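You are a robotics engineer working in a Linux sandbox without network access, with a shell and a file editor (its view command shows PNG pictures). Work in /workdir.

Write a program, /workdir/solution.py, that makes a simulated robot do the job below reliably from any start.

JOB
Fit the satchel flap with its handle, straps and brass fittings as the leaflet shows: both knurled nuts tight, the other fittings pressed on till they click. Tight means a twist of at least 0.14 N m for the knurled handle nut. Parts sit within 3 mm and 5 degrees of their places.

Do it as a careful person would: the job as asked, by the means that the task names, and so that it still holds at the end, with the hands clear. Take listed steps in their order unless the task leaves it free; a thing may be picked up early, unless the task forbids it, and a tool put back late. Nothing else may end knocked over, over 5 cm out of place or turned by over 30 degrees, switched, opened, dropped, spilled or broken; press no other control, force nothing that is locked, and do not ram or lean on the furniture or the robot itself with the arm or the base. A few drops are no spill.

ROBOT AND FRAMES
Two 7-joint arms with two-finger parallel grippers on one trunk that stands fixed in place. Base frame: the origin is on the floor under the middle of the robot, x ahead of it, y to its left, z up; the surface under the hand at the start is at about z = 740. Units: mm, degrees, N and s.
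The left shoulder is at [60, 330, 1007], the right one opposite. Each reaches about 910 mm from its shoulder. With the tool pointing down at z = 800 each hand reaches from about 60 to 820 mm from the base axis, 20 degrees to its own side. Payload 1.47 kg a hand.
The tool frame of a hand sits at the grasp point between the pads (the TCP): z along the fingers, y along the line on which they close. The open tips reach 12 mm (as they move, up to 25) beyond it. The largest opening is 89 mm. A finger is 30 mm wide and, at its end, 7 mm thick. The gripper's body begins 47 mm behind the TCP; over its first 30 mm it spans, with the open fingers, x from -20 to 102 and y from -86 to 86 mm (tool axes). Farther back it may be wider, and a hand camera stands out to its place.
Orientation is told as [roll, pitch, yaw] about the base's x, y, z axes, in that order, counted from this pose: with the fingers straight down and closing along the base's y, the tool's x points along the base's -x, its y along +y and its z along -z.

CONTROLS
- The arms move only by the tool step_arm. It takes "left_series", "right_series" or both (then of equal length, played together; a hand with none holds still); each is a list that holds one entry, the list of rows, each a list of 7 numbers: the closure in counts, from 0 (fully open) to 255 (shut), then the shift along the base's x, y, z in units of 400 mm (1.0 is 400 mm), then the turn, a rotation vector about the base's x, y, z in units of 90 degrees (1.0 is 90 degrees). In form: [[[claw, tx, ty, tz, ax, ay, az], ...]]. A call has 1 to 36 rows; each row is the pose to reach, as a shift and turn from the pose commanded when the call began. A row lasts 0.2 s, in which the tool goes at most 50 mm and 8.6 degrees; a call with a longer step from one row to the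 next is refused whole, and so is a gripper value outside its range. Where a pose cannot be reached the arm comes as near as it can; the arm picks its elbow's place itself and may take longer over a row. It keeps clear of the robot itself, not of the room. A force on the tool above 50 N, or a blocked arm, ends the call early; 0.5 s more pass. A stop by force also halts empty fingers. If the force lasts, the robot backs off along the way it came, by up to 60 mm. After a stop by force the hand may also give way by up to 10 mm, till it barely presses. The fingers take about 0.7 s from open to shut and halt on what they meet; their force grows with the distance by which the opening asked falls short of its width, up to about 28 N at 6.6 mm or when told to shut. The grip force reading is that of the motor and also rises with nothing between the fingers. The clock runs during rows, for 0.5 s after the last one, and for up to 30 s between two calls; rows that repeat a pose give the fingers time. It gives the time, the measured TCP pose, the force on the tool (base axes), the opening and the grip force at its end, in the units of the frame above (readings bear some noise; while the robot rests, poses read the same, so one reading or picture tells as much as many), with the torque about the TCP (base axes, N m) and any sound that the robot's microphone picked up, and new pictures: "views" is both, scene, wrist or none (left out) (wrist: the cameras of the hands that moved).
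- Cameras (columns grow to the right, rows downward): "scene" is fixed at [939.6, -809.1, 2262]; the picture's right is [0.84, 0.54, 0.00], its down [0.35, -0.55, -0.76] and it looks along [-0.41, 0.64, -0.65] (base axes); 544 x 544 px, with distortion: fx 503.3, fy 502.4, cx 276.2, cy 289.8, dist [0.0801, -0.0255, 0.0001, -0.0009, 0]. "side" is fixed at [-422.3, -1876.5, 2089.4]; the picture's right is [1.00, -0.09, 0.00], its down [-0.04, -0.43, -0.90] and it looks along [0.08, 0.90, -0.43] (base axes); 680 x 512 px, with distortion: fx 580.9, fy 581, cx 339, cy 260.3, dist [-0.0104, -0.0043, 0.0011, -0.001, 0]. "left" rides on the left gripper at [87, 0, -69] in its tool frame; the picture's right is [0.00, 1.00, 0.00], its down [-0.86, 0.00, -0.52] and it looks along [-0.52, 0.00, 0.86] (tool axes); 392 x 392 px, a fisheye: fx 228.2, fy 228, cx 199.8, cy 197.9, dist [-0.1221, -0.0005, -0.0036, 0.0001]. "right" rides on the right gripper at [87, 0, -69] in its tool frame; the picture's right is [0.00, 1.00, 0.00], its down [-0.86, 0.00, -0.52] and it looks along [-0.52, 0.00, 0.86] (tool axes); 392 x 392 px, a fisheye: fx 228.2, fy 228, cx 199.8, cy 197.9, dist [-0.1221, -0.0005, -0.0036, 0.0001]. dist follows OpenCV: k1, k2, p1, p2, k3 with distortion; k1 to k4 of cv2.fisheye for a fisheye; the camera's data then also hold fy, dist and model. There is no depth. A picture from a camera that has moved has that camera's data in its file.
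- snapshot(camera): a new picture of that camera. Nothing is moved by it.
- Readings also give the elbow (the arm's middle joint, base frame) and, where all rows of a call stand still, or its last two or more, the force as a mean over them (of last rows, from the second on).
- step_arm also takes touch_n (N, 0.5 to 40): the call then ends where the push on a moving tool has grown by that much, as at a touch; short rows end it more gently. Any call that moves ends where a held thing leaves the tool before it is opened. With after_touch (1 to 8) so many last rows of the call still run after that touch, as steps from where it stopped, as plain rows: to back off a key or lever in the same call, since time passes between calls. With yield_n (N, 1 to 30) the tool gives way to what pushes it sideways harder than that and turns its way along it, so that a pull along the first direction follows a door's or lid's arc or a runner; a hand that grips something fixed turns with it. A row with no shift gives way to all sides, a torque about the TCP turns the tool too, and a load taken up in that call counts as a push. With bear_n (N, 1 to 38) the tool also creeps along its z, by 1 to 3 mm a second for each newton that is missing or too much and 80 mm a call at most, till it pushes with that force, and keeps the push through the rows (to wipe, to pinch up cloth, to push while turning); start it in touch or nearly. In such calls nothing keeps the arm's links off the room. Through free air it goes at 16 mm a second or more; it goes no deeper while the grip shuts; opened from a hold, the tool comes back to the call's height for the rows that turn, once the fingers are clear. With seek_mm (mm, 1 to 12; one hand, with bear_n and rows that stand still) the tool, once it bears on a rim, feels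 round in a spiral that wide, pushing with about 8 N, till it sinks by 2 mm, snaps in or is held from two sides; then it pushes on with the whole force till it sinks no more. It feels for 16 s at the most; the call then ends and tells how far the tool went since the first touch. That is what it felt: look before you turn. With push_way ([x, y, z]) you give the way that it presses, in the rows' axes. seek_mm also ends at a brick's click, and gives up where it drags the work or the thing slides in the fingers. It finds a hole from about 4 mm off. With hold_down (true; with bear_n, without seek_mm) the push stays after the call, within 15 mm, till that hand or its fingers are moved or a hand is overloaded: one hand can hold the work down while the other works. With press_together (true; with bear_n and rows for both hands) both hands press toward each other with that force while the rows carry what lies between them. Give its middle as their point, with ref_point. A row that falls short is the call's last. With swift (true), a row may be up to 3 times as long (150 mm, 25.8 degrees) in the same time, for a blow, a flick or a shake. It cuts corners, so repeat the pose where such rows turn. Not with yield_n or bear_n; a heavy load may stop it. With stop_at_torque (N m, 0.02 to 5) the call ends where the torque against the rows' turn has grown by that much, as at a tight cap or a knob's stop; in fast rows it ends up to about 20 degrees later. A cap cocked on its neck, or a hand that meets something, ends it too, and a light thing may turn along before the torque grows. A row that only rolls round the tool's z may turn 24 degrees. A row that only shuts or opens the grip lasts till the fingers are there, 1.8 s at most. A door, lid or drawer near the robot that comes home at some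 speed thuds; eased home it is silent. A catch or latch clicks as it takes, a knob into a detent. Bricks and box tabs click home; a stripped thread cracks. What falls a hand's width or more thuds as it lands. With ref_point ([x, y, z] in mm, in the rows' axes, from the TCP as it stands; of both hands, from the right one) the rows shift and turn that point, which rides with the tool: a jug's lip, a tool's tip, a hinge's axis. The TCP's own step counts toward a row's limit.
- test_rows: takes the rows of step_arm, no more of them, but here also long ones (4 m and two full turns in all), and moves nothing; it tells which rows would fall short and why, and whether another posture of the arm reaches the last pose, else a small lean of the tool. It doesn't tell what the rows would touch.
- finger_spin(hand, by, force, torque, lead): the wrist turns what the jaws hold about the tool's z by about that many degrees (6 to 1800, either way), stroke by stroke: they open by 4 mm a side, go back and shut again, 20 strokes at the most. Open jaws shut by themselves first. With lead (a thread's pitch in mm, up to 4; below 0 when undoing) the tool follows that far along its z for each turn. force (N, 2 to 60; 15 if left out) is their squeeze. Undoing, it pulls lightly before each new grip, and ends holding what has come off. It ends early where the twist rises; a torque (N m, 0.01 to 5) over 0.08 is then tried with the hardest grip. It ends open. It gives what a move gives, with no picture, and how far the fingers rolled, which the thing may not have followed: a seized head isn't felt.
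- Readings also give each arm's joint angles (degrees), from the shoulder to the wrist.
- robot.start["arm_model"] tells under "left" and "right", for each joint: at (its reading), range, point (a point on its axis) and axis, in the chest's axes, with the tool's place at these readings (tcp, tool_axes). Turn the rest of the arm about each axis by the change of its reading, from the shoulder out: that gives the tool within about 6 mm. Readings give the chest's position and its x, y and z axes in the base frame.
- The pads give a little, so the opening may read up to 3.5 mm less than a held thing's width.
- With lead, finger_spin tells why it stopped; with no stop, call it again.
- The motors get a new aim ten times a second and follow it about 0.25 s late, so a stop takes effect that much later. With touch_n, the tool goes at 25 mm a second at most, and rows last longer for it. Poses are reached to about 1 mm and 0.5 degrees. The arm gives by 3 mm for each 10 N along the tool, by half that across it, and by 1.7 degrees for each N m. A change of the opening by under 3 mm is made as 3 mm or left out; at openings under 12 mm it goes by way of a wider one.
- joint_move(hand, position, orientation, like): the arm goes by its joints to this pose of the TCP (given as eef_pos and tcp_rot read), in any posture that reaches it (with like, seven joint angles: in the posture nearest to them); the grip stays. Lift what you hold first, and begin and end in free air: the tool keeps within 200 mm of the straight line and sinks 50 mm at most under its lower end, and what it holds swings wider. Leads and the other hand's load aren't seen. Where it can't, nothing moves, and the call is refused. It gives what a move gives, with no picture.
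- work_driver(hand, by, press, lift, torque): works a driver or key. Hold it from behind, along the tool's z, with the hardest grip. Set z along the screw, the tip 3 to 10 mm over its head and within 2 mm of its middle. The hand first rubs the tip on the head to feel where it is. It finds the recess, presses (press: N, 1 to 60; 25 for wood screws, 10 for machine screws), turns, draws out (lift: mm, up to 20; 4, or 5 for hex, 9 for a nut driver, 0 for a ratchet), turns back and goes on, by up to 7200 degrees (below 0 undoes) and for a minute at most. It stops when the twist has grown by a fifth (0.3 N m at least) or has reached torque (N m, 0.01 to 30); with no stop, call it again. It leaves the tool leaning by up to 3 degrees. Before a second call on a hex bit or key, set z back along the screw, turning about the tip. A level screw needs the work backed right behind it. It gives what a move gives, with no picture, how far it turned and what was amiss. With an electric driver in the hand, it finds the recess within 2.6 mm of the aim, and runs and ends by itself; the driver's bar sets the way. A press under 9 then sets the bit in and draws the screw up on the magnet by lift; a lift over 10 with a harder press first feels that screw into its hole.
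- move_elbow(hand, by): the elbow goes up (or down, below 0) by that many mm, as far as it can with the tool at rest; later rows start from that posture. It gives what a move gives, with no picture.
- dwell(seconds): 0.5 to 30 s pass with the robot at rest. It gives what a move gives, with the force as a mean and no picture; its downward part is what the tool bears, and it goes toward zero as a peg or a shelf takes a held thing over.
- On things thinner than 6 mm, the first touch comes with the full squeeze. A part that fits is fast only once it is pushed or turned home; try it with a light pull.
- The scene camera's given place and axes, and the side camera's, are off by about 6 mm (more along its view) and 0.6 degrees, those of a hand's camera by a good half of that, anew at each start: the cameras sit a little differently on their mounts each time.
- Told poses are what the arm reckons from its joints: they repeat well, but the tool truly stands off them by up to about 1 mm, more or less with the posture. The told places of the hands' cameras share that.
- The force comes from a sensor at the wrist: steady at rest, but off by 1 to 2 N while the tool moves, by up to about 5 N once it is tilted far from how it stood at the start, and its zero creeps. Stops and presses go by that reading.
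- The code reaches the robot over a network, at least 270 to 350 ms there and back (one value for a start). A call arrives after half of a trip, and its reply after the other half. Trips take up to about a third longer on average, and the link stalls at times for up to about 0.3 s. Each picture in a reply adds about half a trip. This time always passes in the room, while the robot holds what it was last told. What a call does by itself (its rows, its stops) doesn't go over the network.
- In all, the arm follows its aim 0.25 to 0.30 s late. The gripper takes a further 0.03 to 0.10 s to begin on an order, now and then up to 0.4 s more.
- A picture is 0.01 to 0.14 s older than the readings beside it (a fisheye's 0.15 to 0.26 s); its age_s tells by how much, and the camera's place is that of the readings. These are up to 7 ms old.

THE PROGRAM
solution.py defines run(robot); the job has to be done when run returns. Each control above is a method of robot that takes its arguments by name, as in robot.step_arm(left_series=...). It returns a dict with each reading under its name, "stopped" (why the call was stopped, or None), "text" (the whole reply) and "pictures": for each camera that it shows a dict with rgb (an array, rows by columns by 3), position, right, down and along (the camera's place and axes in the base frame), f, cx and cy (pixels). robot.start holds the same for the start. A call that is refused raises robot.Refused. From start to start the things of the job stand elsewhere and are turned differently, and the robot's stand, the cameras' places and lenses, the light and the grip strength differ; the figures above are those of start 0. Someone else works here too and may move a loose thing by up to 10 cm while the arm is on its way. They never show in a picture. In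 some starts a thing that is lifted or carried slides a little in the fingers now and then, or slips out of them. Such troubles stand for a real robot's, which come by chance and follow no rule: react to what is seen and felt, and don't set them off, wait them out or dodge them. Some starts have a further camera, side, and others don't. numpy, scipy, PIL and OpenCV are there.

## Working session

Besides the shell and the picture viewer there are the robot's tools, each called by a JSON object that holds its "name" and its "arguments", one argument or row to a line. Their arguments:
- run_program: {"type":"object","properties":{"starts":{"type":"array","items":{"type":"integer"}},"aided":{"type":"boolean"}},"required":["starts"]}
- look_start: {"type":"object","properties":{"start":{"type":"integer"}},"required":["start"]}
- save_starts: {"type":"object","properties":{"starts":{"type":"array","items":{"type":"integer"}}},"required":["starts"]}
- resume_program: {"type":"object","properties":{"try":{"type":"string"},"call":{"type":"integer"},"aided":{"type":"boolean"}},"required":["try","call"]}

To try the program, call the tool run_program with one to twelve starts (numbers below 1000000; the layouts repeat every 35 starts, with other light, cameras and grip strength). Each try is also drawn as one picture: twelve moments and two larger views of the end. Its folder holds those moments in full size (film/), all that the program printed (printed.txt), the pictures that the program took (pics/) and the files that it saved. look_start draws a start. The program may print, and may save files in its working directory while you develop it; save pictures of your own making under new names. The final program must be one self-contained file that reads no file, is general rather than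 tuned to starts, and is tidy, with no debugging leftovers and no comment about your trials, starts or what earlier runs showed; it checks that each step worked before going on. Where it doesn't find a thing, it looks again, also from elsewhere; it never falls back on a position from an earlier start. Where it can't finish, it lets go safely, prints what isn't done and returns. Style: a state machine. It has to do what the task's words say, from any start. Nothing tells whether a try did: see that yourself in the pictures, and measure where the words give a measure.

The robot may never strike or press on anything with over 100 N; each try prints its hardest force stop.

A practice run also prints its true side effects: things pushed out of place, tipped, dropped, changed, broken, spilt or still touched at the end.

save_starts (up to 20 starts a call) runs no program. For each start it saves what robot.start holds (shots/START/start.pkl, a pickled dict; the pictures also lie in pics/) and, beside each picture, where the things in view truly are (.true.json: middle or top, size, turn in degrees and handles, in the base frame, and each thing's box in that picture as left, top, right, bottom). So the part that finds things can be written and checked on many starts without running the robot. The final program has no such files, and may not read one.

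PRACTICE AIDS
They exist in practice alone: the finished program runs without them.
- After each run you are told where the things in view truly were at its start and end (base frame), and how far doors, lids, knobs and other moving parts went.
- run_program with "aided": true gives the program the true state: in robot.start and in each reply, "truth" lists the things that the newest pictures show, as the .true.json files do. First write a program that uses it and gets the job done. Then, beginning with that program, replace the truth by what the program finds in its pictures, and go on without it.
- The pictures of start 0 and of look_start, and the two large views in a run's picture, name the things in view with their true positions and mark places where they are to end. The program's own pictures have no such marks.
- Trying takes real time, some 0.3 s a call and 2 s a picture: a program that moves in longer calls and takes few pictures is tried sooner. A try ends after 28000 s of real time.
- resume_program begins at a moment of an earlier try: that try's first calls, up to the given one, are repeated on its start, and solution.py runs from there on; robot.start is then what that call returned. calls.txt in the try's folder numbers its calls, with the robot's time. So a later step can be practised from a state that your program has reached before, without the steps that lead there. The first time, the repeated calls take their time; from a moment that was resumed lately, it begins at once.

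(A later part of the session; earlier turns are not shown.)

```bash
cd /workdir; cat dev/p7_plan.py
```

```text
# ---------------------------------------------------------------- planning

# How the fingers take a part: side is the tool's facing less the part's yaw, shift how far off its grip,
# wider by how much it is wider between them than at its grip, and snug by how much less they open than usual.
Grasp = namedtuple('Grasp', 'side pitch shift roll wider snug', defaults=(0.0,) * 6)
# What an arm does with a part: it brings it to the pose goal. That is its place, or else a spot on a bare mat,
# and then ferry is the grasp in which the part is left there.
Move = namedtuple('Move', 'cost arm grasp goal ferry')
TIPS_APART = 6      # the opening at which both fingertips rest on a strip


def holding(shape, poses, grasp):
    """The stances in which the fingers hold a part; pitched fingers hold it near their lower corner."""
    poses = np.asarray(poses, float)
    facing, way = poses[..., 3] + shape.grip[3] + grasp.side, 1 if grasp.pitch >= 0 else -1
    behind = way * np.interp(abs(grasp.pitch), (0, 10, 20, 45, 55), (15, 7, 3.5, 0, -1)) - grasp.shift
    pivot = 7.0 if grasp.roll else 0.0
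    corner = carry(poses, shape.grip[:3] + pivot * UP) - behind * heading(facing)
    in_tool = (-15 * way, 0, tip_reach(shape.width + grasp.wider) - pivot)
    return stance_for(corner, in_tool, facing, grasp.pitch, grasp.roll)


def tumbles(shape):
    """Pairs of grasps, for taking a tipped part and for leaving it, that turn it by a quarter toward upright."""
    if shape.upright is HANDLE:
        return [(Grasp(side, roll=-12 * way), Grasp(side, roll=70 * way)) for side, way in ((0, 1), (180, -1))]
    if shape.tip == 180:
        return [(Grasp(side, 58), Grasp(side, -32)) for side in shape.sides]
    return [(Grasp(side, 0, 8), Grasp(side, 60)) for side in range(0, 360, shape.period)]


def open_for(shape, grasp=Grasp()):
    return round(shape.width + grasp.wider - grasp.snug + (24 if shape.upright is HANDLE else 12))


def on_table(pose):
    return np.r_[pose[:2], TABLE, pose[3]]


def turned(pose, angles):
    return pose + np.outer(angles, (0, 0, 0, 1))


class Planner:
    """Finds grasps and ways for one part, among the things now on the bench. After setbacks it varies its choice."""
    EASY = 30.0     # cost of a stance that is still comfortable
    DETOURS = [np.zeros(6)] + [np.r_[length * heading(way), 0, 0, 0]
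                               for length in (45, 100, 170, 250) for way in range(0, 360, 45)]

    def __init__(self, bench, thing=None, setbacks=0):
        self.bench, self.thing, self.setbacks = bench, thing, setbacks
        self.bare, self.tight, self.wide = (bench.heights(margin, thing) for margin in (0, 2, 8))
        self.taken = cv2.dilate(np.uint8(~bench.mat | (self.wide > 0)), disc(2))

    @property
    def perched(self):
        """Whether the part has strayed onto something or against it, and so may lie aslant."""
        thing = self.thing
        return thing.stray and self.bench.at(self.taken, carry(thing.pose, underside(thing.shape, 4))).any()

    def portraits(self, arm):
        """Stances for looking closely at a stray brass part from three sides; None if that is not to be done."""
        thing, swings = self.thing, np.array([-110, 0, 110])
        stances = stance_for(np.r_[thing.pose[:2], TABLE + 46], (0, 0, 0), arm.outward(thing.pose) + swings, 0, 0)
        fit = thing.stray and thing.shape.lumps and not self.perched and arm.strain(stances).max() < NEVER
        return stances if fit else None

    def propped_side(self, stance):
        """On which side of the fingers the highest thing by a stray strip stands: 1 for right, -1 for left."""
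        points = carry(self.thing.pose, underside(self.thing.shape, 8))
        weights = self.bench.at(self.bare, points) ** 4
        return -1 if weights @ local(stance[:4], points)[:, 1] > 0 else 1

    def cost(self, arm, stances, opening):
        """How awkward the stances are; NEVER for those that the arm cannot take."""
        costs = arm.strain(stances)
        able = costs < NEVER
        tight, wide, leaflets = (self.bench.headroom(chart, stances[able], tool_points(opening))
                                 for chart in (self.tight, self.wide, self.bench.slopes))
        costs[able] += (NEVER * (leaflets < 0) + 15 * np.clip(-tight, 0, 20) + np.clip(-wide, 0, 15)
                        + np.clip(25 - leaflets, 0, None))
        return costs

    def taking(self, grasp):
        """The stances for taking the part where it lies. Around a stray one the fingers go as deep as they can."""
        shape, pose = self.thing.shape, self.thing.pose
        if not self.thing.stray:
            return holding(shape, pose, grasp)
        stances = np.atleast_2d(holding(shape, on_table(pose), grasp))
        room = np.min([self.bench.headroom(self.bare, stances, tool_points(opening))
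                       for opening in (round(shape.width + grasp.wider) + 3, open_for(shape, grasp))], 0)
        return raised(stances, np.clip(0.5 - room, 0, None)).reshape(np.shape(grasp.side) + (6,))

    def room_between(self, stances, width):
        """How far the space between the fingertips stays above other things."""
        gap = box_points(((-15, 15), (-width / 2, width / 2), (tip_reach(width),) * 2), 2)
        return self.bench.headroom(self.tight, stances, gap)

    def shortfall(self, grasp, stances):
        """By how much other things keep the fingertips above a stray part's underside."""
        shape, pose = self.thing.shape, self.thing.pose
        under = carry(pose, shape.grip[:3]) + grasp.shift * (shape in LEATHER) * heading(stances[..., 3])
        lowest = holding(shape, on_table(pose), grasp)[..., 2] + self.bench.at(self.bare, under)
        return np.clip(stances[..., 2] - lowest, 0, None)

    def takings(self, arm, grasp):
        """The grasp from each of its sides, with its cost. A stray part is best taken where nothing else
        stands high under the fingers or between them."""
        shape, grasp = self.thing.shape, grasp._replace(side=np.atleast_1d(grasp.side))
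        stances = self.taking(grasp)
        costs = self.cost(arm, stances, open_for(shape, grasp)) + 5 * abs(grasp.shift) / shape.span
        costs += 8 * self.setbacks * np.random.default_rng(self.setbacks + round(abs(grasp.shift))).random(len(costs))
        if self.thing.stray:
            costs += 3 * np.clip(-self.room_between(stances, shape.width + grasp.wider), 0, None)
            costs += 10 * self.shortfall(grasp, stances)
        return [(cost, grasp._replace(side=side)) for cost, side in zip(costs, grasp.side)]

    def supposing(self, pose, stray):
        """A planner for the part as it would be at another pose."""
        later = copy.copy(self)
        later.thing = Thing(self.thing.shape, pose)
        later.thing.stray = stray
        return later

    def way_out(self, arm, grasp):
        """For a strip that lies too close to something for a finger to get beside it: the stances through which
        fingertips on its middle drag it clear, or at least clearer. Otherwise None."""
        bench, shape, pose = self.bench, self.thing.shape, self.thing.pose
        if shape not in RACKED or not self.thing.stray or self.shortfall(grasp, self.taking(grasp)) < 3:
            return None
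        floor, clearer = bench.at(self.bare, carry(pose, underside(shape))).min(), None
        start = raised(holding(shape, on_table(pose), grasp._replace(shift=0)), floor + 3.5)
        for length, way in itertools.product((18, 30, 50, 75), range(0, 360, 15)):
            shifts = np.outer(np.linspace(0, length, 7), np.r_[heading(pose[3] + way), 0, 0, 0])
            beneath = bench.at(self.tight, carry(pose + shifts[:, :4], underside(shape)))
            overlaps = np.clip(beneath - floor, 0, None).sum(1)
            if overlaps.max() <= 1.2 * overlaps[0] and self.cost(arm, start + shifts, TIPS_APART).max() < 2 * self.EASY:
                later = self.supposing(pose + (1 - 5 / length) * shifts[-1, :4], True)
                if later.shortfall(grasp, later.taking(grasp)) < 1:
                    return start + shifts
                if clearer is None and overlaps[-1] < 0.65 * overlaps[0]:
                    clearer = start + shifts
        return clearer

    def move(self, arms, target):
        """What is best done next with the part, or None."""
        if self.thing.shape.tip:
            return self.tumble(arms, target) or self.ferry(arms, target)
        direct, doubtful = self.direct(arms[0], target), self.perched or self.thing.stray and self.thing.shape.lumps
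        return direct if direct and not doubtful else self.ferry(arms, target) or direct

    def direct(self, arm, target):
        """The best way to take the part straight to its place, or None."""
        shape, moves = self.thing.shape, []
        goals = turned(target, np.arange(0, 360, shape.period or 15))
        for pitch in (0, 5, 10) if shape in LEATHER else (0, 15, 20) if shape is CAP else (0,):
            for taking, grasp in sorted(self.takings(arm, Grasp(shape.sides, pitch)))[:2]:
                costs = self.cost(arm, holding(shape, goals, grasp), open_for(shape) - 4)
                moves.append(Move(taking + costs.min() + pitch, arm, grasp, goals[costs.argmin()], None))
        best = min(moves, key=lambda move: move.cost)
        return best if best.cost < NEVER else None

    def ferry(self, arms, target):
        """The best way to bring the part to a bare spot within the first arm's reach, or None."""
        shape = self.thing.shape
        grasps = [Grasp(shape.sides, pitch) for pitch in (0, 10, 20, 28, 35, 42, 49, 55)]
        if shape in (KEEPER, FRAME, LOCK):
            wider = np.ptp(shape.corners[:, 0]) - shape.width
            grasps += [grasp._replace(side=shape.sides + 90, wider=wider) for grasp in grasps]
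        if shape is HANDLE:
            grasps += [Grasp(shape.sides, roll=roll) for roll in (-28, -18, 18, 28)]
        if self.thing.stray:
            grasps += [Grasp(shape.sides, 0, share * shape.span, snug=snug)
                       for share in np.linspace(-1, 1, 9) for snug in (0, 7)]
        return self.first_possible(arms, target, NEVER, [
            (cost + 1.5 * (grasp.pitch + grasp.snug) + 0.5 * abs(grasp.roll) + 25 * bool(grasp.wider) + 12 * rank,
             rank, grasp, grasp)
            for rank, arm in enumerate(arms) for sides in grasps for cost, grasp in self.takings(arm, sides)])

    def tumble(self, arms, target):
        """The best way to turn a tipped part toward upright and leave it on a bare spot, or None."""
        return self.first_possible(arms, target, 2 * self.EASY + 8 * self.setbacks, [
            (self.takings(arms[0], grasp)[0][0], 0, grasp, leaving) for grasp, leaving in tumbles(self.thing.shape)])

    def first_possible(self, arms, target, limit, options):
        for cost, rank, grasp, leaving in sorted(options)[:8]:
            goal = self.free_spot(arms[rank], grasp, leaving, arms[0], target) if cost < limit else None
            if goal is not None:
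                return Move(cost, arms[rank], grasp, goal, leaving)
        return None

    def free_spot(self, arm, grasp, leaving, fitter, target):
        """A pose in which arm can leave the part, for fitter to go on with it; or None. It is on a bare mat,
        or else where such a part lay on its rack."""
        bench, shape = self.bench, self.thing.shape
        spots = bench.points[::7, ::7][self.taken[::7, ::7] == 0]
        length, breadth = 18 if leaving == grasp else 30, shape.width / 2 + 16
        fingers = carry(shape.grip, box_points(((-length, length), (-breadth, breadth), (0, 0)), 6))
        footprint, options = np.vstack([underside(shape), fingers]), []
        for yaw in np.arange(0, 360, 20.0):
            poses = np.column_stack([spots, np.full(len(spots), yaw)])
            stances, next_stances = holding(shape, poses, leaving), holding(shape, poses, Grasp(0))
            costs = (apart(poses, self.thing.pose) + 0.3 * arm.winding(stances) + 10 * arm.strain(stances)
                     + 10 * fitter.cramp(raised(next_stances, 60)) + 30 * arm.sprawl(poses))
            able = (costs < NEVER) & (arm.slack(stances) > 15) & (fitter.slack(next_stances) > 25)
            able[able] = bench.at(self.taken, carry(poses[able], footprint)).max(1) == 0
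            options += [(costs[k], poses[k]) for k in np.flatnonzero(able)]
        poses = [pose for _, pose in sorted(options, key=lambda option: option[0])][8 * self.setbacks:][:1200:4]
        poses += [pose for home in bench.homes if home.shape is shape in RACKED and not bench.clashes(home, self.thing)
                  for pose in turned(home.pose, (0, 180))]
        opening = open_for(shape, grasp)
        for pose in poses:
            stance = holding(shape, pose, leaving)
            if leaving != grasp:
                stance[2] = pose[2] + 10 - (tool_points(opening) @ tool_axes(stance)[2]).min()
            if self.cost(arm, stance[None], opening)[0] < self.EASY and (
                    leaving != grasp or self.supposing(pose, bool(shape.tip)).can_go_on(fitter, target)):
                return pose
        return None

    def can_go_on(self, arm, target):
        if self.thing.shape.tip:
            return any(self.cost(arm, self.taking(grasp)[None], open_for(self.thing.shape))[0] < self.EASY
                       for grasp, _ in tumbles(self.thing.shape))
        return self.direct(arm, target) is not None

    def room_under(self, arm, load):
        """How far the hand should sink for its fingers to touch, or a load that lay flat.
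        Rolled fingers are left room to open."""
        rolled = abs(arm.stance[5]) > 5
        points = tool_points(open_for(self.thing.shape) if rolled else int(np.ceil(arm.opening)))
        points = points if self.thing.stray else np.vstack([points, load])
        return self.bench.headroom(self.bare, arm.stance[None], points)[0] + (0 if rolled else 4)

    def stroke(self, arm, target):
        """The widest run of facings, from high to low, through which the fingers can turn a nut."""
        facings = arm.outward(target) + np.arange(150, -151, -5.0)
        stances = holding(NUT, target, Grasp(facings - target[3]))
        free = self.bench.headroom(self.bench.slopes, stances, tool_points(open_for(NUT))) > 4
        runs = np.split(np.arange(len(free)), np.flatnonzero(np.diff(free)) + 1)
        run = max((run for run in runs if free[run[0]]), key=len, default=[0])
        run = run[max(0, len(run) // 2 - 17):][:35]
        return facings[run[0]], facings[run[-1]]

    def route(self, arm, goal, load=None):
        """A way to the goal, or to a stance above it, on which hand and load clear everything. A load, given by
        its points in the tool's axes, goes slowly, low and round things, so that it would not fall far."""
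        bench, start, body = self.bench, arm.stance, tool_points(int(np.ceil(arm.opening)))
        if load is None:
            chart, clearance, pace = np.maximum(bench.heights(5), bench.FLOOR), 15, 3
        else:
            chart, shape, body = bench.heights(8, self.thing), self.thing.shape, np.vstack([body, load])
            clearance, pace = max(4 + shape.radius / 50, 0.65 * (shape.height - shape.grip[2])), 2
        chart = np.maximum(chart, bench.slopes)

        def lifted(way, points):
            return way[:, 2] + np.clip(clearance - bench.headroom(chart, way, points), 0, None)

        def laid_out(detours, points):
            way = np.vstack([start, arm.spread([start, start + detours[0], goal + detours[1], goal], 10, 2.6)])
            way = arm.within_reach(way, **limits)
            for _ in range(2):
                way[:, 2] = maximum_filter1d(lifted(way, points), 7)
                way = arm.within_reach(way, **limits)
            return way

        def effort(detours):
            way = laid_out(detours, body[::5])
            total = len(way) + np.abs(np.diff(np.r_[start[2], way[:, 2], goal[2]])).sum() / 5
            total += (np.clip(arm.sprawl(way) - max(arm.sprawl(start), arm.sprawl(goal)), 0, None) ** 2).sum()
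            if load is not None:
                middles = way[:, :3] + tool_axes(way) @ load.mean(0)
                total += (((middles[:, 2] - TABLE - self.thing.shape.height / 2) / 10) ** 2).sum()
                total += np.clip(20 + self.thing.shape.radius / 3 - bench.at(bench.inside, middles), 0, None).sum()
            return total

        end = arm.within_reach(np.r_[goal[:2], lifted(goal[None], body), goal[3:]])
        limits = {'cramp': max(arm.cramp(start), arm.cramp(end)), 'bend': min(arm.bend(start), arm.bend(end), 25) - 5}
        detours = (self.DETOURS[0],) * 2
        if load is not None or laid_out(detours, body)[:, 2].max() > max(start[2], end[2]) + 40:
            detours = min(zip(self.DETOURS, self.DETOURS), key=effort)
            detours = min(itertools.product(detours[:1], self.DETOURS), key=effort)
            detours = min(itertools.product(self.DETOURS, detours[1:]), key=effort)
        way = laid_out(detours, body)
        return np.vstack([way[:1], way[:1], way[pace::pace], way[-1:], end])
```

```bash
cd /workdir; cat dev/p8_job.py
```

```text
# ---------------------------------------------------------------- the job

class State(enum.Enum):
    PREPARE = enum.auto()
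    SURVEY = enum.auto()
    CALIBRATE = enum.auto()
    LIST_PARTS = enum.auto()
    DRAW_FLAP = enum.auto()
    CHOOSE = enum.auto()
    SEARCH = enum.auto()
    INSPECT = enum.auto()
    APPROACH = enum.auto()
    DRAG = enum.auto()
    PICK = enum.auto()
    SET_DOWN = enum.auto()
    ALIGN = enum.auto()
    SEAT = enum.auto()
    SCREW = enum.auto()
    SNAP = enum.auto()
    VERIFY = enum.auto()
    RECOVER = enum.auto()
    FINISH = enum.auto()
    END = enum.auto()


class Job:
    """The state machine: each state is a method that returns the next state."""
    PATIENCE = 15       # setbacks allowed for one step
    PROBES = 10         # further tries at putting a part on its posts
    OVERSIGHT = 0.45    # by how much the camera sees the posts too far ahead of a held part
    NUT_REACH = 704.0   # greatest distance from the shoulder at which a nut can be turned
    NUT_TORQUE = 0.2    # N m; well above the 0.14 that is asked

    def __init__(self, robot):
        self.robot = robot
        self.left, self.right = Arm(robot, 'left'), Arm(robot, 'right')
        self.arm, self.bench, self.views = self.left, None, []
        self.todo, self.setbacks, self.ferries = list(PLACES), 0, 0
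        self.thing, self.move, self.stroke = None, None, None
        self.hold = None        # the held part's pose, counted from the tool
        self.load = None        # points of the held part, in the tool's axes
        self.propped = 1        # on which side of the fingers it leant on something, if so
        self.seated = False     # whether the part has gone onto its posts
        self.fast = False       # whether it has clicked or got tight
        self.flap_moved = False

    def run(self):
        state = State.PREPARE
        while state is not State.END:
            try:
                state = getattr(self, state.name.lower())()
            except (Trouble, self.robot.Refused) as trouble:
                print(f'{state.name.lower()}: {trouble}')
                self.setbacks += 1
                state = State.END if state is State.FINISH else State.RECOVER
        for place in self.todo:
            print(f'not done: {place.shape.name}')

    # ---- steps that several states share

    @property
    def place(self):
        return self.todo[0]

    @property
    def target(self):
        return self.bench.pose_of(self.place)

    def planner(self):
        return Planner(self.bench, self.thing, self.setbacks)

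    def travel(self, goal, **options):
        way = self.planner().route(self.arm, goal, self.load)
        if not self.arm.can_follow(way):
            self.arm.stuck = True
            raise Trouble(f'the {self.arm.hand} arm cannot get there from its posture')
        self.arm.go(way, **options)

    def look(self, stance):
        self.travel(stance, rest=2, views='wrist')
        return self.bench.shade(self.arm.view())

    def look_down(self, point):
        """A picture from high above a point, or from as near to there as the arm comes."""
        if self.arm.follow(self.overhead(point), rest=2, views='wrist'):
            raise Trouble(self.arm.reply['stopped'])
        return self.arm.view()

    def overhead(self, point, z=1040.0):
        """A stance from which the camera looks down on a point. It keeps the wrist well ahead of the shoulder,
        the more so at the robot's flank, so that the elbow stays tucked in."""
        arm, point = self.arm, np.r_[point[:2], TABLE]
        way, distance = arm.outward(point), apart(point, arm.shoulder)
        wrist = max(np.interp(-arm.side * way, (-30, 0, 20), (430, 510, 550)), distance - 157)
        pitch = np.interp(distance - wrist, (-138, 157), (0, 30))
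        radius = wrist + 247 * np.sin(np.radians(pitch))
        return arm.within_reach(np.r_[(arm.shoulder + radius * heading(way))[:2], z, way, pitch, 0], 5)

    def use(self, arm):
        """Puts the other arm out of the way, and mends the posture of this one."""
        if arm is not self.arm:
            self.retire(self.arm.parking)
            self.arm = arm
            arm.straighten(arm.hub)
        elif arm.leaning or arm.stuck:
            self.retire(arm.hub)

    def retire(self, stance):
        """Brings the hand up into free air, and from there to a stance in a good posture."""
        self.arm.follow(self.planner().route(self.arm, self.arm.hub) if self.bench else self.arm.hub)
        self.arm.straighten(stance)

    def find_flap(self):
        """The flap's rough pose, from pictures taken with an empty hand, clear of the tallest things."""
        self.use(self.left)
        self.left.ask_opening(89)
        points, found = [(560, 270), (680, 300), (480, 100), (640, 500)], []
        if self.bench:
            points.insert(0, self.bench.flap)
            self.travel(self.overhead(self.bench.flap))
        for point in points:
            views = [self.look_down(point)]
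            found += [judge(views, FLAP, pose) for pose in spot(views, FLAP, (200, -200), (1000, 700), TABLE, 3)]
            score, flap = max(found, key=lambda match: match[0], default=(0, None))
            if score > FLAP.sure + 0.1:
                break
        if score < FLAP.sure:
            raise Trouble('the flap is not to be seen')
        self.flap_moved = False
        return flap

    def watch_flap(self, stance):
        """Takes the flap's exact pose from a close picture, and returns the picture."""
        view = self.look(stance)
        near = fit_stitches([view], self.bench.flap, (2, 2, 0.5))
        far = fit_stitches([view], self.bench.flap, (8, 8, 2), reaches=(24, 12, 6, 3, 2))
        flap, _, agreeing = far if far[2] > near[2] + 12 else near
        note('  flap', flap.round(1), agreeing)
        self.flap_moved = agreeing < 18
        if self.flap_moved:
            raise Trouble('the flap is not where it was')
        self.bench.flap = flap
        return view

    def close_on(self, shape, stance, leeway=2.5, wider=0.0):
        """Feels down to a stance and shuts the fingers on a part."""
        arm, width = self.arm, shape.width + wider
        if arm.follow([raised(stance, 24), stance], step=5, touch_n=4):
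            if arm.stance[2] > stance[2] + leeway:
                raise Trouble(f'the fingers met something above the {shape.name}')
            arm.go(raised(arm.stance, 1.2))
        arm.grip(0)
        note('  grip', arm.opening, (arm.stance - arm.unwound(stance)).round(1))
        if not max(width - leeway, 2.5) < arm.opening < width + min(leeway, 10):
            raise Trouble(f'the fingers did not close on the {shape.name}')

    def stance_holding(self, pose):
        """The stance that brings the held part to a pose."""
        facing = pose[3] - self.hold[3]
        return np.r_[pose[:3] - carry((0, 0, 0, facing), self.hold[:3]), facing, self.move.grasp.pitch, 0]

    def held_pose(self):
        return compose(self.arm.stance[:4], self.hold)

    def release(self, gap=8):
        self.thing.pose, self.hold, self.load = self.held_pose(), None, None
        self.arm.grip(max(self.thing.shape.width, self.arm.opening) + gap)

    # ---- getting to know the bench

    def prepare(self):
        self.right.straighten(self.right.parking)
        self.left.straighten(self.left.hub)
        return State.SURVEY

    def survey(self):
        self.thing = None
        flap = self.find_flap()
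        self.bench = self.bench or Bench(flap)
        self.bench.flap, self.views = flap, [self.left.view()]
        elsewhere = 45 * heading(130 * self.setbacks)[:2] * (self.setbacks > 0)
        for offset in ((30, 300), (-130, 170), (50, 30), (50, -230), (50, -460), (-170, -460), (-170, -220)):
            self.views.append(self.look_down(flap[:2] + offset + elsewhere))
        self.bench.find_leaflets(self.views)
        if not self.bench.leaflets:
            raise Trouble('the leaflet is not to be seen')
        near = np.r_[flap[:2] - (150, 40) + elsewhere, 940, self.left.outward(flap) - 110, 0, 0]
        self.views.append(self.look(self.left.within_reach(near, 5, 0)))
        return State.CALIBRATE

    def calibrate(self):
        """Finds how the camera sits on its mount, from the flap's stitches. The left one sees them from
        four sides and so gives the flap's pose too; the right one goes by that pose."""
        arm, flap = self.arm, self.bench.flap
        way = arm.outward(flap)
        if arm is self.left:
            stances = [np.r_[flap[:2] - 25 * heading(way)[:2], z, way + swing, pitch, 0]
                       for swing, z, pitch in ((0, 900, 25), (-110, 835, 0), (0, 835, 0), (110, 835, 0))]
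        else:
            pitch = np.interp(apart(flap, arm.shoulder), (600, 850), (15, 45))
            stances = [np.r_[flap[:2] - 25 * heading(way)[:2], 880, way, pitch, 0]]
        views = [self.look(arm.within_reach(stance, 5, 0)) for stance in stances]
        doubt = (8, 8, 2) if arm is self.left else (0.3, 0.3, 0.1)
        flap, mount, agreeing = fit_stitches(views, flap, doubt, arm.mount, (10, 6, 3, 2))
        note('  mount', mount.round(2), flap.round(1), agreeing)
        if agreeing < 50 * len(views) - 25:
            raise Trouble("the flap's stitches do not show")
        self.bench.flap, arm.mount = flap, mount
        return State.LIST_PARTS if arm is self.left else State.APPROACH

    def list_parts(self):
        for view in self.views:
            view.remount(self.left.mount)
        self.bench.find_leaflets(self.views)
        self.bench.find_parts([self.bench.shade(view) for view in self.views], self.todo)
        return State.CHOOSE

    def beyond_reach(self):
        """By how much the flap lies too far off for the nuts that are still to be turned."""
        return max([apart(self.bench.pose_of(place), self.left.shoulder) - self.NUT_REACH
                    for place in self.todo if place.shape is NUT], default=0)

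    def draw_flap(self):
        """Draws the flap nearer by the two pins in its middle."""
        arm, bench = self.left, self.bench
        self.use(arm)
        grasp = min(map(Grasp, FLAP.sides), key=lambda grasp: arm.winding(holding(FLAP, bench.flap, grasp)))
        arm.ask_opening(open_for(FLAP))
        self.watch_flap(drawn_back(holding(FLAP, bench.flap, grasp), 60))
        self.close_on(FLAP, holding(FLAP, bench.flap, grasp))
        bench.flap = bench.flap - (1.1 * self.beyond_reach() + 4, 0, 0, 0)
        arm.go(np.r_[holding(FLAP, bench.flap, grasp)[:2], arm.stance[2:]], step=5)
        arm.grip(open_for(FLAP))
        self.watch_flap(drawn_back(arm.stance, 60))
        return State.CHOOSE

    # ---- fetching a part

    def choose(self):
        self.thing, self.seated, self.fast = None, False, False
        if not self.todo:
            return State.FINISH
        if self.beyond_reach() > 2:
            return State.DRAW_FLAP
        things = [thing for thing in self.bench.loose if thing.shape.upright is self.place.shape]
        if not things:
            raise Trouble(f'no {self.place.shape.name} is to be seen')
        self.thing = min(things, key=lambda thing: (not thing.stray, apart(thing.pose, self.left.shoulder)))
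        return State.APPROACH

    def search(self):
        """Looks from higher up, and from either side, for a part that is not where it was."""
        self.use(self.left)
        self.left.ask_opening(89)
        for offset in ((0, 0), (-40, -110), (40, 110)):
            if self.bench.recognise(self.look(self.overhead(self.thing.pose[:2] + offset, 930)), self.thing):
                return State.APPROACH
        return State.SURVEY

    def inspect(self):
        """Tells from three sides how a stray brass part lies."""
        thing = self.thing
        self.use(self.left)
        self.left.ask_opening(89)
        views = [self.look(stance) for stance in self.planner().portraits(self.left)]
        (thing.shape, thing.pose), thing.stray = fit_posture(views, thing.shape, thing.pose), False
        note('  posture', thing.shape.tip, thing.pose.round(1))
        return State.APPROACH

    def approach(self):
        """Plans how to take the part, and looks at it from just above that grasp."""
        thing, arms = self.thing, (self.left, self.right)
        for _ in range(4):
            planner, before = self.planner(), copy.copy(thing)
            if planner.portraits(self.left) is not None:
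                return State.INSPECT
            self.move = planner.move(arms, self.target)
            if not self.move:
                raise Trouble(f'the {thing.shape.name} is out of reach')
            self.use(self.move.arm)
            if not self.arm.mount.any():
                return State.CALIBRATE
            self.arm.ask_opening(open_for(thing.shape, self.move.grasp))
            view = self.look(drawn_back(planner.taking(self.move.grasp), 60))
            if not (thing.shape.tip and thing.shape.lumps or self.bench.recognise(view, thing)):
                raise Trouble(f'the {thing.shape.name} is not where it was')
            if thing.shape is before.shape and np.abs(thing.pose - before.pose).max() < (4 if planner.perched else 9):
                return State.PICK if planner.way_out(self.arm, self.move.grasp) is None else State.DRAG
        raise Trouble(f'the {thing.shape.name} does not stay where it is seen')

    def drag(self):
        """Drags a strip clear of what hems it in, with the fingertips on it."""
        arm, way = self.arm, self.planner().way_out(self.arm, self.move.grasp)
        arm.grip(TIPS_APART)
        self.travel(raised(way[0], 15))
        arm.follow(raised(way[0], -3), step=3, touch_n=3)
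        arm.send(np.linspace(0, way[-1] - way[0], 16)[1:], bear_n=4, push_way=[0, 0, -1])
        arm.go(raised(arm.stance, 20), step=8)
        self.thing.pose[:2] += (way[-1] - way[0])[:2]
        self.count_ferry()
        return State.SEARCH

    def count_ferry(self):
        self.ferries += 1
        if self.ferries > self.PATIENCE:
            raise Trouble(f'the {self.thing.shape.name} does not come to lie well')

    def pick(self):
        arm, thing, grasp, planner = self.arm, self.thing, self.move.grasp, self.planner()
        unloaded = arm.read('ft_force')[2]
        self.close_on(thing.shape, planner.taking(grasp), 25 if thing.stray and self.move.ferry else 2.5, grasp.wider)
        if arm.opening < thing.shape.width - 2.5 and planner.room_between(arm.stance[None], arm.opening)[0] < -3:
            raise Trouble('the fingers may have closed on a post or a rail')
        pose = on_table(thing.pose) if thing.stray else thing.pose
        self.hold = np.r_[relative(arm.stance, pose)[:3] * (1, bool(grasp.roll), 1), -grasp.side - thing.shape.grip[3]]
        self.load = (carry(self.held_pose(), underside(thing.shape)) - arm.stance[:3]) @ arm.axes
        if thing.shape.tip:
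            self.load = np.vstack([self.load, self.load + thing.shape.height * UP @ arm.axes])
        self.propped = planner.propped_side(arm.stance)
        if thing.stray and FLAP.covers(self.bench.flap, thing.pose):
            self.try_lifting(unloaded)
        return State.SET_DOWN if self.move.ferry else State.ALIGN

    def try_lifting(self, unloaded):
        """Makes sure that the flap does not come up with what the fingers hold."""
        arm, stance = self.arm, self.arm.stance
        arm.go(raised(stance, 6), rest=3)
        note('  weight', unloaded - arm.read('ft_force')[2])
        if unloaded - arm.read('ft_force')[2] > 2:
            arm.go(stance)
            self.release()
            self.seated = apart(self.thing.pose, self.target) < 15
            raise Trouble(f'what was taken for the {self.thing.shape.name} holds fast to the flap')

    def set_down(self):
        """Leaves the part on a bare spot. A tipped one is turned on the way, and topples the rest by itself;
        so does a strip that leant on something and has come to stand on its edge between the fingers."""
        arm, thing, move, shape = self.arm, self.thing, self.move, self.thing.shape
        self.travel(holding(shape, move.goal, move.ferry))
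        if shape in RACKED and arm.opening < 10 and not move.ferry.roll:
            self.plan_set_down(move.grasp._replace(roll=50 * self.propped))
            return State.SET_DOWN
        arm.follow(raised(arm.stance, -self.planner().room_under(arm, self.load)), step=3, touch_n=3.5)
        note('  down', arm.stance.round(1), arm.read('ft_force'), arm.opening)
        self.release(open_for(shape) - shape.width)
        arm.go(arm.within_reach(drawn_back(raised(arm.stance, 0 if move.ferry.roll else 10), 36)), step=10)
        thing.pose = move.goal.copy()
        thing.stray = bool(move.ferry != move.grasp or shape.tip or thing.stray and shape.lumps)
        self.count_ferry()
        return State.SURVEY if self.flap_moved else State.SEARCH if thing.stray else State.APPROACH

    def plan_set_down(self, leaving):
        goal = self.planner().free_spot(self.arm, self.move.grasp, leaving, self.left, self.target)
        self.move = self.move._replace(goal=self.thing.pose if goal is None else goal, ferry=leaving)

    # ---- fitting a part

    def goal(self):
        """The part's place, turned as the plan has it."""
        target, period = self.target, self.thing.shape.period
        return np.r_[target[:3], target[3] + np.round((self.move.goal[3] - target[3]) / period) * period
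                     if period else self.move.goal[3]]

    def gap(self):
        """How far the held part is above its place."""
        return self.held_pose()[2] - self.target[2]

    def align(self):
        """Carries the part over its place, and sees where the flap is and how the part sits in the fingers."""
        arm, shape = self.arm, self.thing.shape
        if shape is NUT:
            self.stroke = self.planner().stroke(arm, self.target)
            self.move.goal[3] = self.stroke[0] + self.hold[3]
        view = self.watch_flap(self.stance_holding(self.goal()))
        seen, score = fit_edges([view], shape, self.held_pose(), (5, 1, 0, 1 if shape in LEATHER else 0))
        slide = relative(arm.stance, seen) - self.hold
        note('held', shape.name, np.r_[slide[:3], wrap(slide[3])].round(2), round(score, 2))
        if abs(slide[0]) > (4.5 if shape in RACKED else 2.8) or score < shape.sure:
            raise Trouble(f'the {shape.name} has slid in the fingers')
        self.hold = self.hold + np.r_[slide[:3], wrap(slide[3])]
        return State.SEAT

    def seat(self):
        """Lowers the part onto its posts. Where it perches on their tips, it is lifted and tried a little aside,
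        where they are then likeliest to be. As a last resort the hand feels round for them."""
        arm, shape, stance = self.arm, self.thing.shape, self.stance_holding(self.goal())
        entry, clicks = self.place.entry, arm.clicks
        spots = grid(stance - 3, stance + 3, 0.2, stance[2]).reshape(-1, 3)
        odds = np.exp(-apart(spots, stance[:3] - self.OVERSIGHT * heading(stance[3])) ** 2 / 1.2)
        for lift in [0] + [2.5] * self.PROBES:
            aim = np.r_[spots[odds.argmax()], stance[3:]]
            arm.go(raised(aim, self.gap() + lift))
            arm.follow([raised(aim, self.gap() - 1), raised(aim, -1.5)], step=2.5, touch_n=5 if shape in LEATHER else 3)
            note('lower', (arm.stance - arm.unwound(stance)).round(1), arm.read('ft_force'), local(stance[:4], arm.stance[:3])[:2].round(1))
            if self.gap() < entry:
                break
            odds *= 1 - 0.9 * np.exp(-(apart(spots, arm.stance) / 0.7) ** 4)
        else:
            arm.feel_for_hole()
            note('seek', (arm.stance - arm.unwound(stance)).round(1), arm.read('ft_force'))
        self.fast = arm.clicks > clicks
        self.seated = self.fast or self.gap() < entry
        if not self.seated:
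            raise Trouble(f'the {shape.name} does not go on its posts')
        if shape in LEATHER:
            self.release()
        return State.VERIFY if shape in LEATHER else State.SCREW if shape is NUT else State.SNAP

    def screw(self):
        """Runs the nut down, stroke by stroke, and tightens it slowly once it binds."""
        arm, (high, low), pose = self.arm, self.stroke, self.held_pose()
        arm.follow(list(map(self.stance_holding, turned(pose, np.linspace(0, low - high, 24)))), stop_at_torque=0.14)
        lowest = np.r_[pose[:2], holding(NUT, self.target, Grasp(0))[2], high, 0, 0]
        turns, binds, self.hold = 0.0, False, np.r_[0, 0, self.hold[2:]]
        while not self.fast:
            turns += max(high - arm.stance[3], 30) / 360
            note('stroke', round(turns, 2), arm.read('ft_force'), arm.read('wrist_torque'), arm.stance.round(1), bool(binds))
            if turns > 11:
                raise Trouble('the nut does not get tight')
            arm.grip(NUT.width + 8)
            if arm.spin(high - arm.stance[3], 23, stop_at_torque=0.2):
                raise Trouble('the open fingers caught on something beside the nut')
            arm.go(raised(lowest, max(7 - 1.1 * turns, 0)))
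            arm.grip(0)
            if abs(arm.opening - NUT.width) > 2.5:
                raise Trouble('the nut has come off its post')
            if binds:
                self.fast = 'torque' in (arm.spin(max(low - high, -105), 3, stop_at_torque=self.NUT_TORQUE) or '')
                note('tight', self.fast, arm.read('wrist_torque'), round(high - arm.stance[3]))
            binds = not binds and arm.spin(low - high, 20, stop_at_torque=0.08)
        self.release()
        return State.VERIFY

    def snap(self):
        """Presses with rising force till the part clicks, and eases off before letting go."""
        arm, load, clicks = self.arm, 0, self.arm.clicks
        for force in (7, 14, 21, 28):
            if not self.fast:
                arm.bear(force, load)
                load, self.fast = force, arm.clicks > clicks
        arm.bear(1, load)
        note('press', self.fast, round(self.gap(), 1))
        self.release()
        self.fast |= arm.clicks > clicks
        if not self.fast:
            raise Trouble(f'the {self.thing.shape.name} did not click')
        return State.VERIFY

    def verify(self):
        """Looks whether the part sits at its place. One that does but is not yet fast is taken hold of again."""
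        arm, thing, shape = self.arm, self.thing, self.thing.shape
        arm.go(raised(arm.stance, 25), step=8)
        arm.ask_opening(open_for(shape) + 10)
        view = self.watch_flap(drawn_back(holding(shape, self.goal(), self.move.grasp), 60))
        proud = 0 if self.fast or shape in LEATHER else self.place.entry / 3
        seen, score = fit_edges([view], shape, raised(self.goal(), proud), (5, 5, 0, 5))
        note('verify', shape.name, relative(self.goal(), seen).round(1), round(score, 2))
        shows = score > 0.3 and coverage(view, shape, seen) > (0.85 if shape is HANDLE else 0.4)
        if not self.fast and not (shows and np.abs(relative(self.goal(), seen)).max() < 2.8):
            self.seated = False
            raise Trouble(f'the {shape.name} does not sit at its place')
        if not self.fast and shape not in LEATHER:
            arm.ask_opening(shape.width + 8)
            self.close_on(shape, raised(holding(shape, self.goal(), self.move.grasp), 1.5), 4)
            self.hold = relative(arm.stance, self.goal()) * (1, 0, 1, 0) - (0, 0, 0, self.move.grasp.side)
            return State.SCREW if shape is NUT else State.SNAP
        self.bench.loose.remove(thing)
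        self.bench.fitted.append(self.todo.pop(0))
        self.setbacks = self.ferries = 0
        return State.CHOOSE

    # ---- setbacks, and the end

    def recover(self):
        """Gets the hand clear, and decides how to go on."""
        arm, thing = self.arm, self.thing
        if self.setbacks > self.PATIENCE + 2 * (self.hold is not None):
            return State.FINISH
        if self.hold is None:
            arm.grip(min(arm.opening + 8, 89))
        elif self.seated:
            self.release()
        else:
            arm.grip(0)
            if arm.opening < 2.5:
                self.release()
                self.seated = not self.move.ferry and apart(thing.pose, self.target) < 5
        arm.follow(arm.within_reach(raised(arm.stance, 25)), step=8)
        if thing is None:
            return State.SURVEY
        if self.seated:
            if self.flap_moved:
                self.bench.flap = self.find_flap()
            return State.VERIFY
        thing.stray = True
        if self.hold is not None:
            self.load = np.vstack([self.load, self.load - 6 * UP @ arm.axes])
            self.plan_set_down(self.move.ferry or self.move.grasp)
            return State.SET_DOWN
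        if self.setbacks % 4 and not self.flap_moved:
            return State.SEARCH
        self.bench.suspects.append(thing.pose)
        return State.SURVEY

    def finish(self):
        """Lets go of what is still held, low over what lies under it, and takes the hand away."""
        if self.hold is not None:
            self.arm.follow(raised(self.arm.stance, TABLE - self.held_pose()[2]), step=4, touch_n=3.5)
            self.release()
        if self.arm.opening < 60:
            self.arm.grip(self.arm.opening + 8)
        self.retire(self.arm.parking)
        return State.END


def run(robot):
    Job(robot).run()
```

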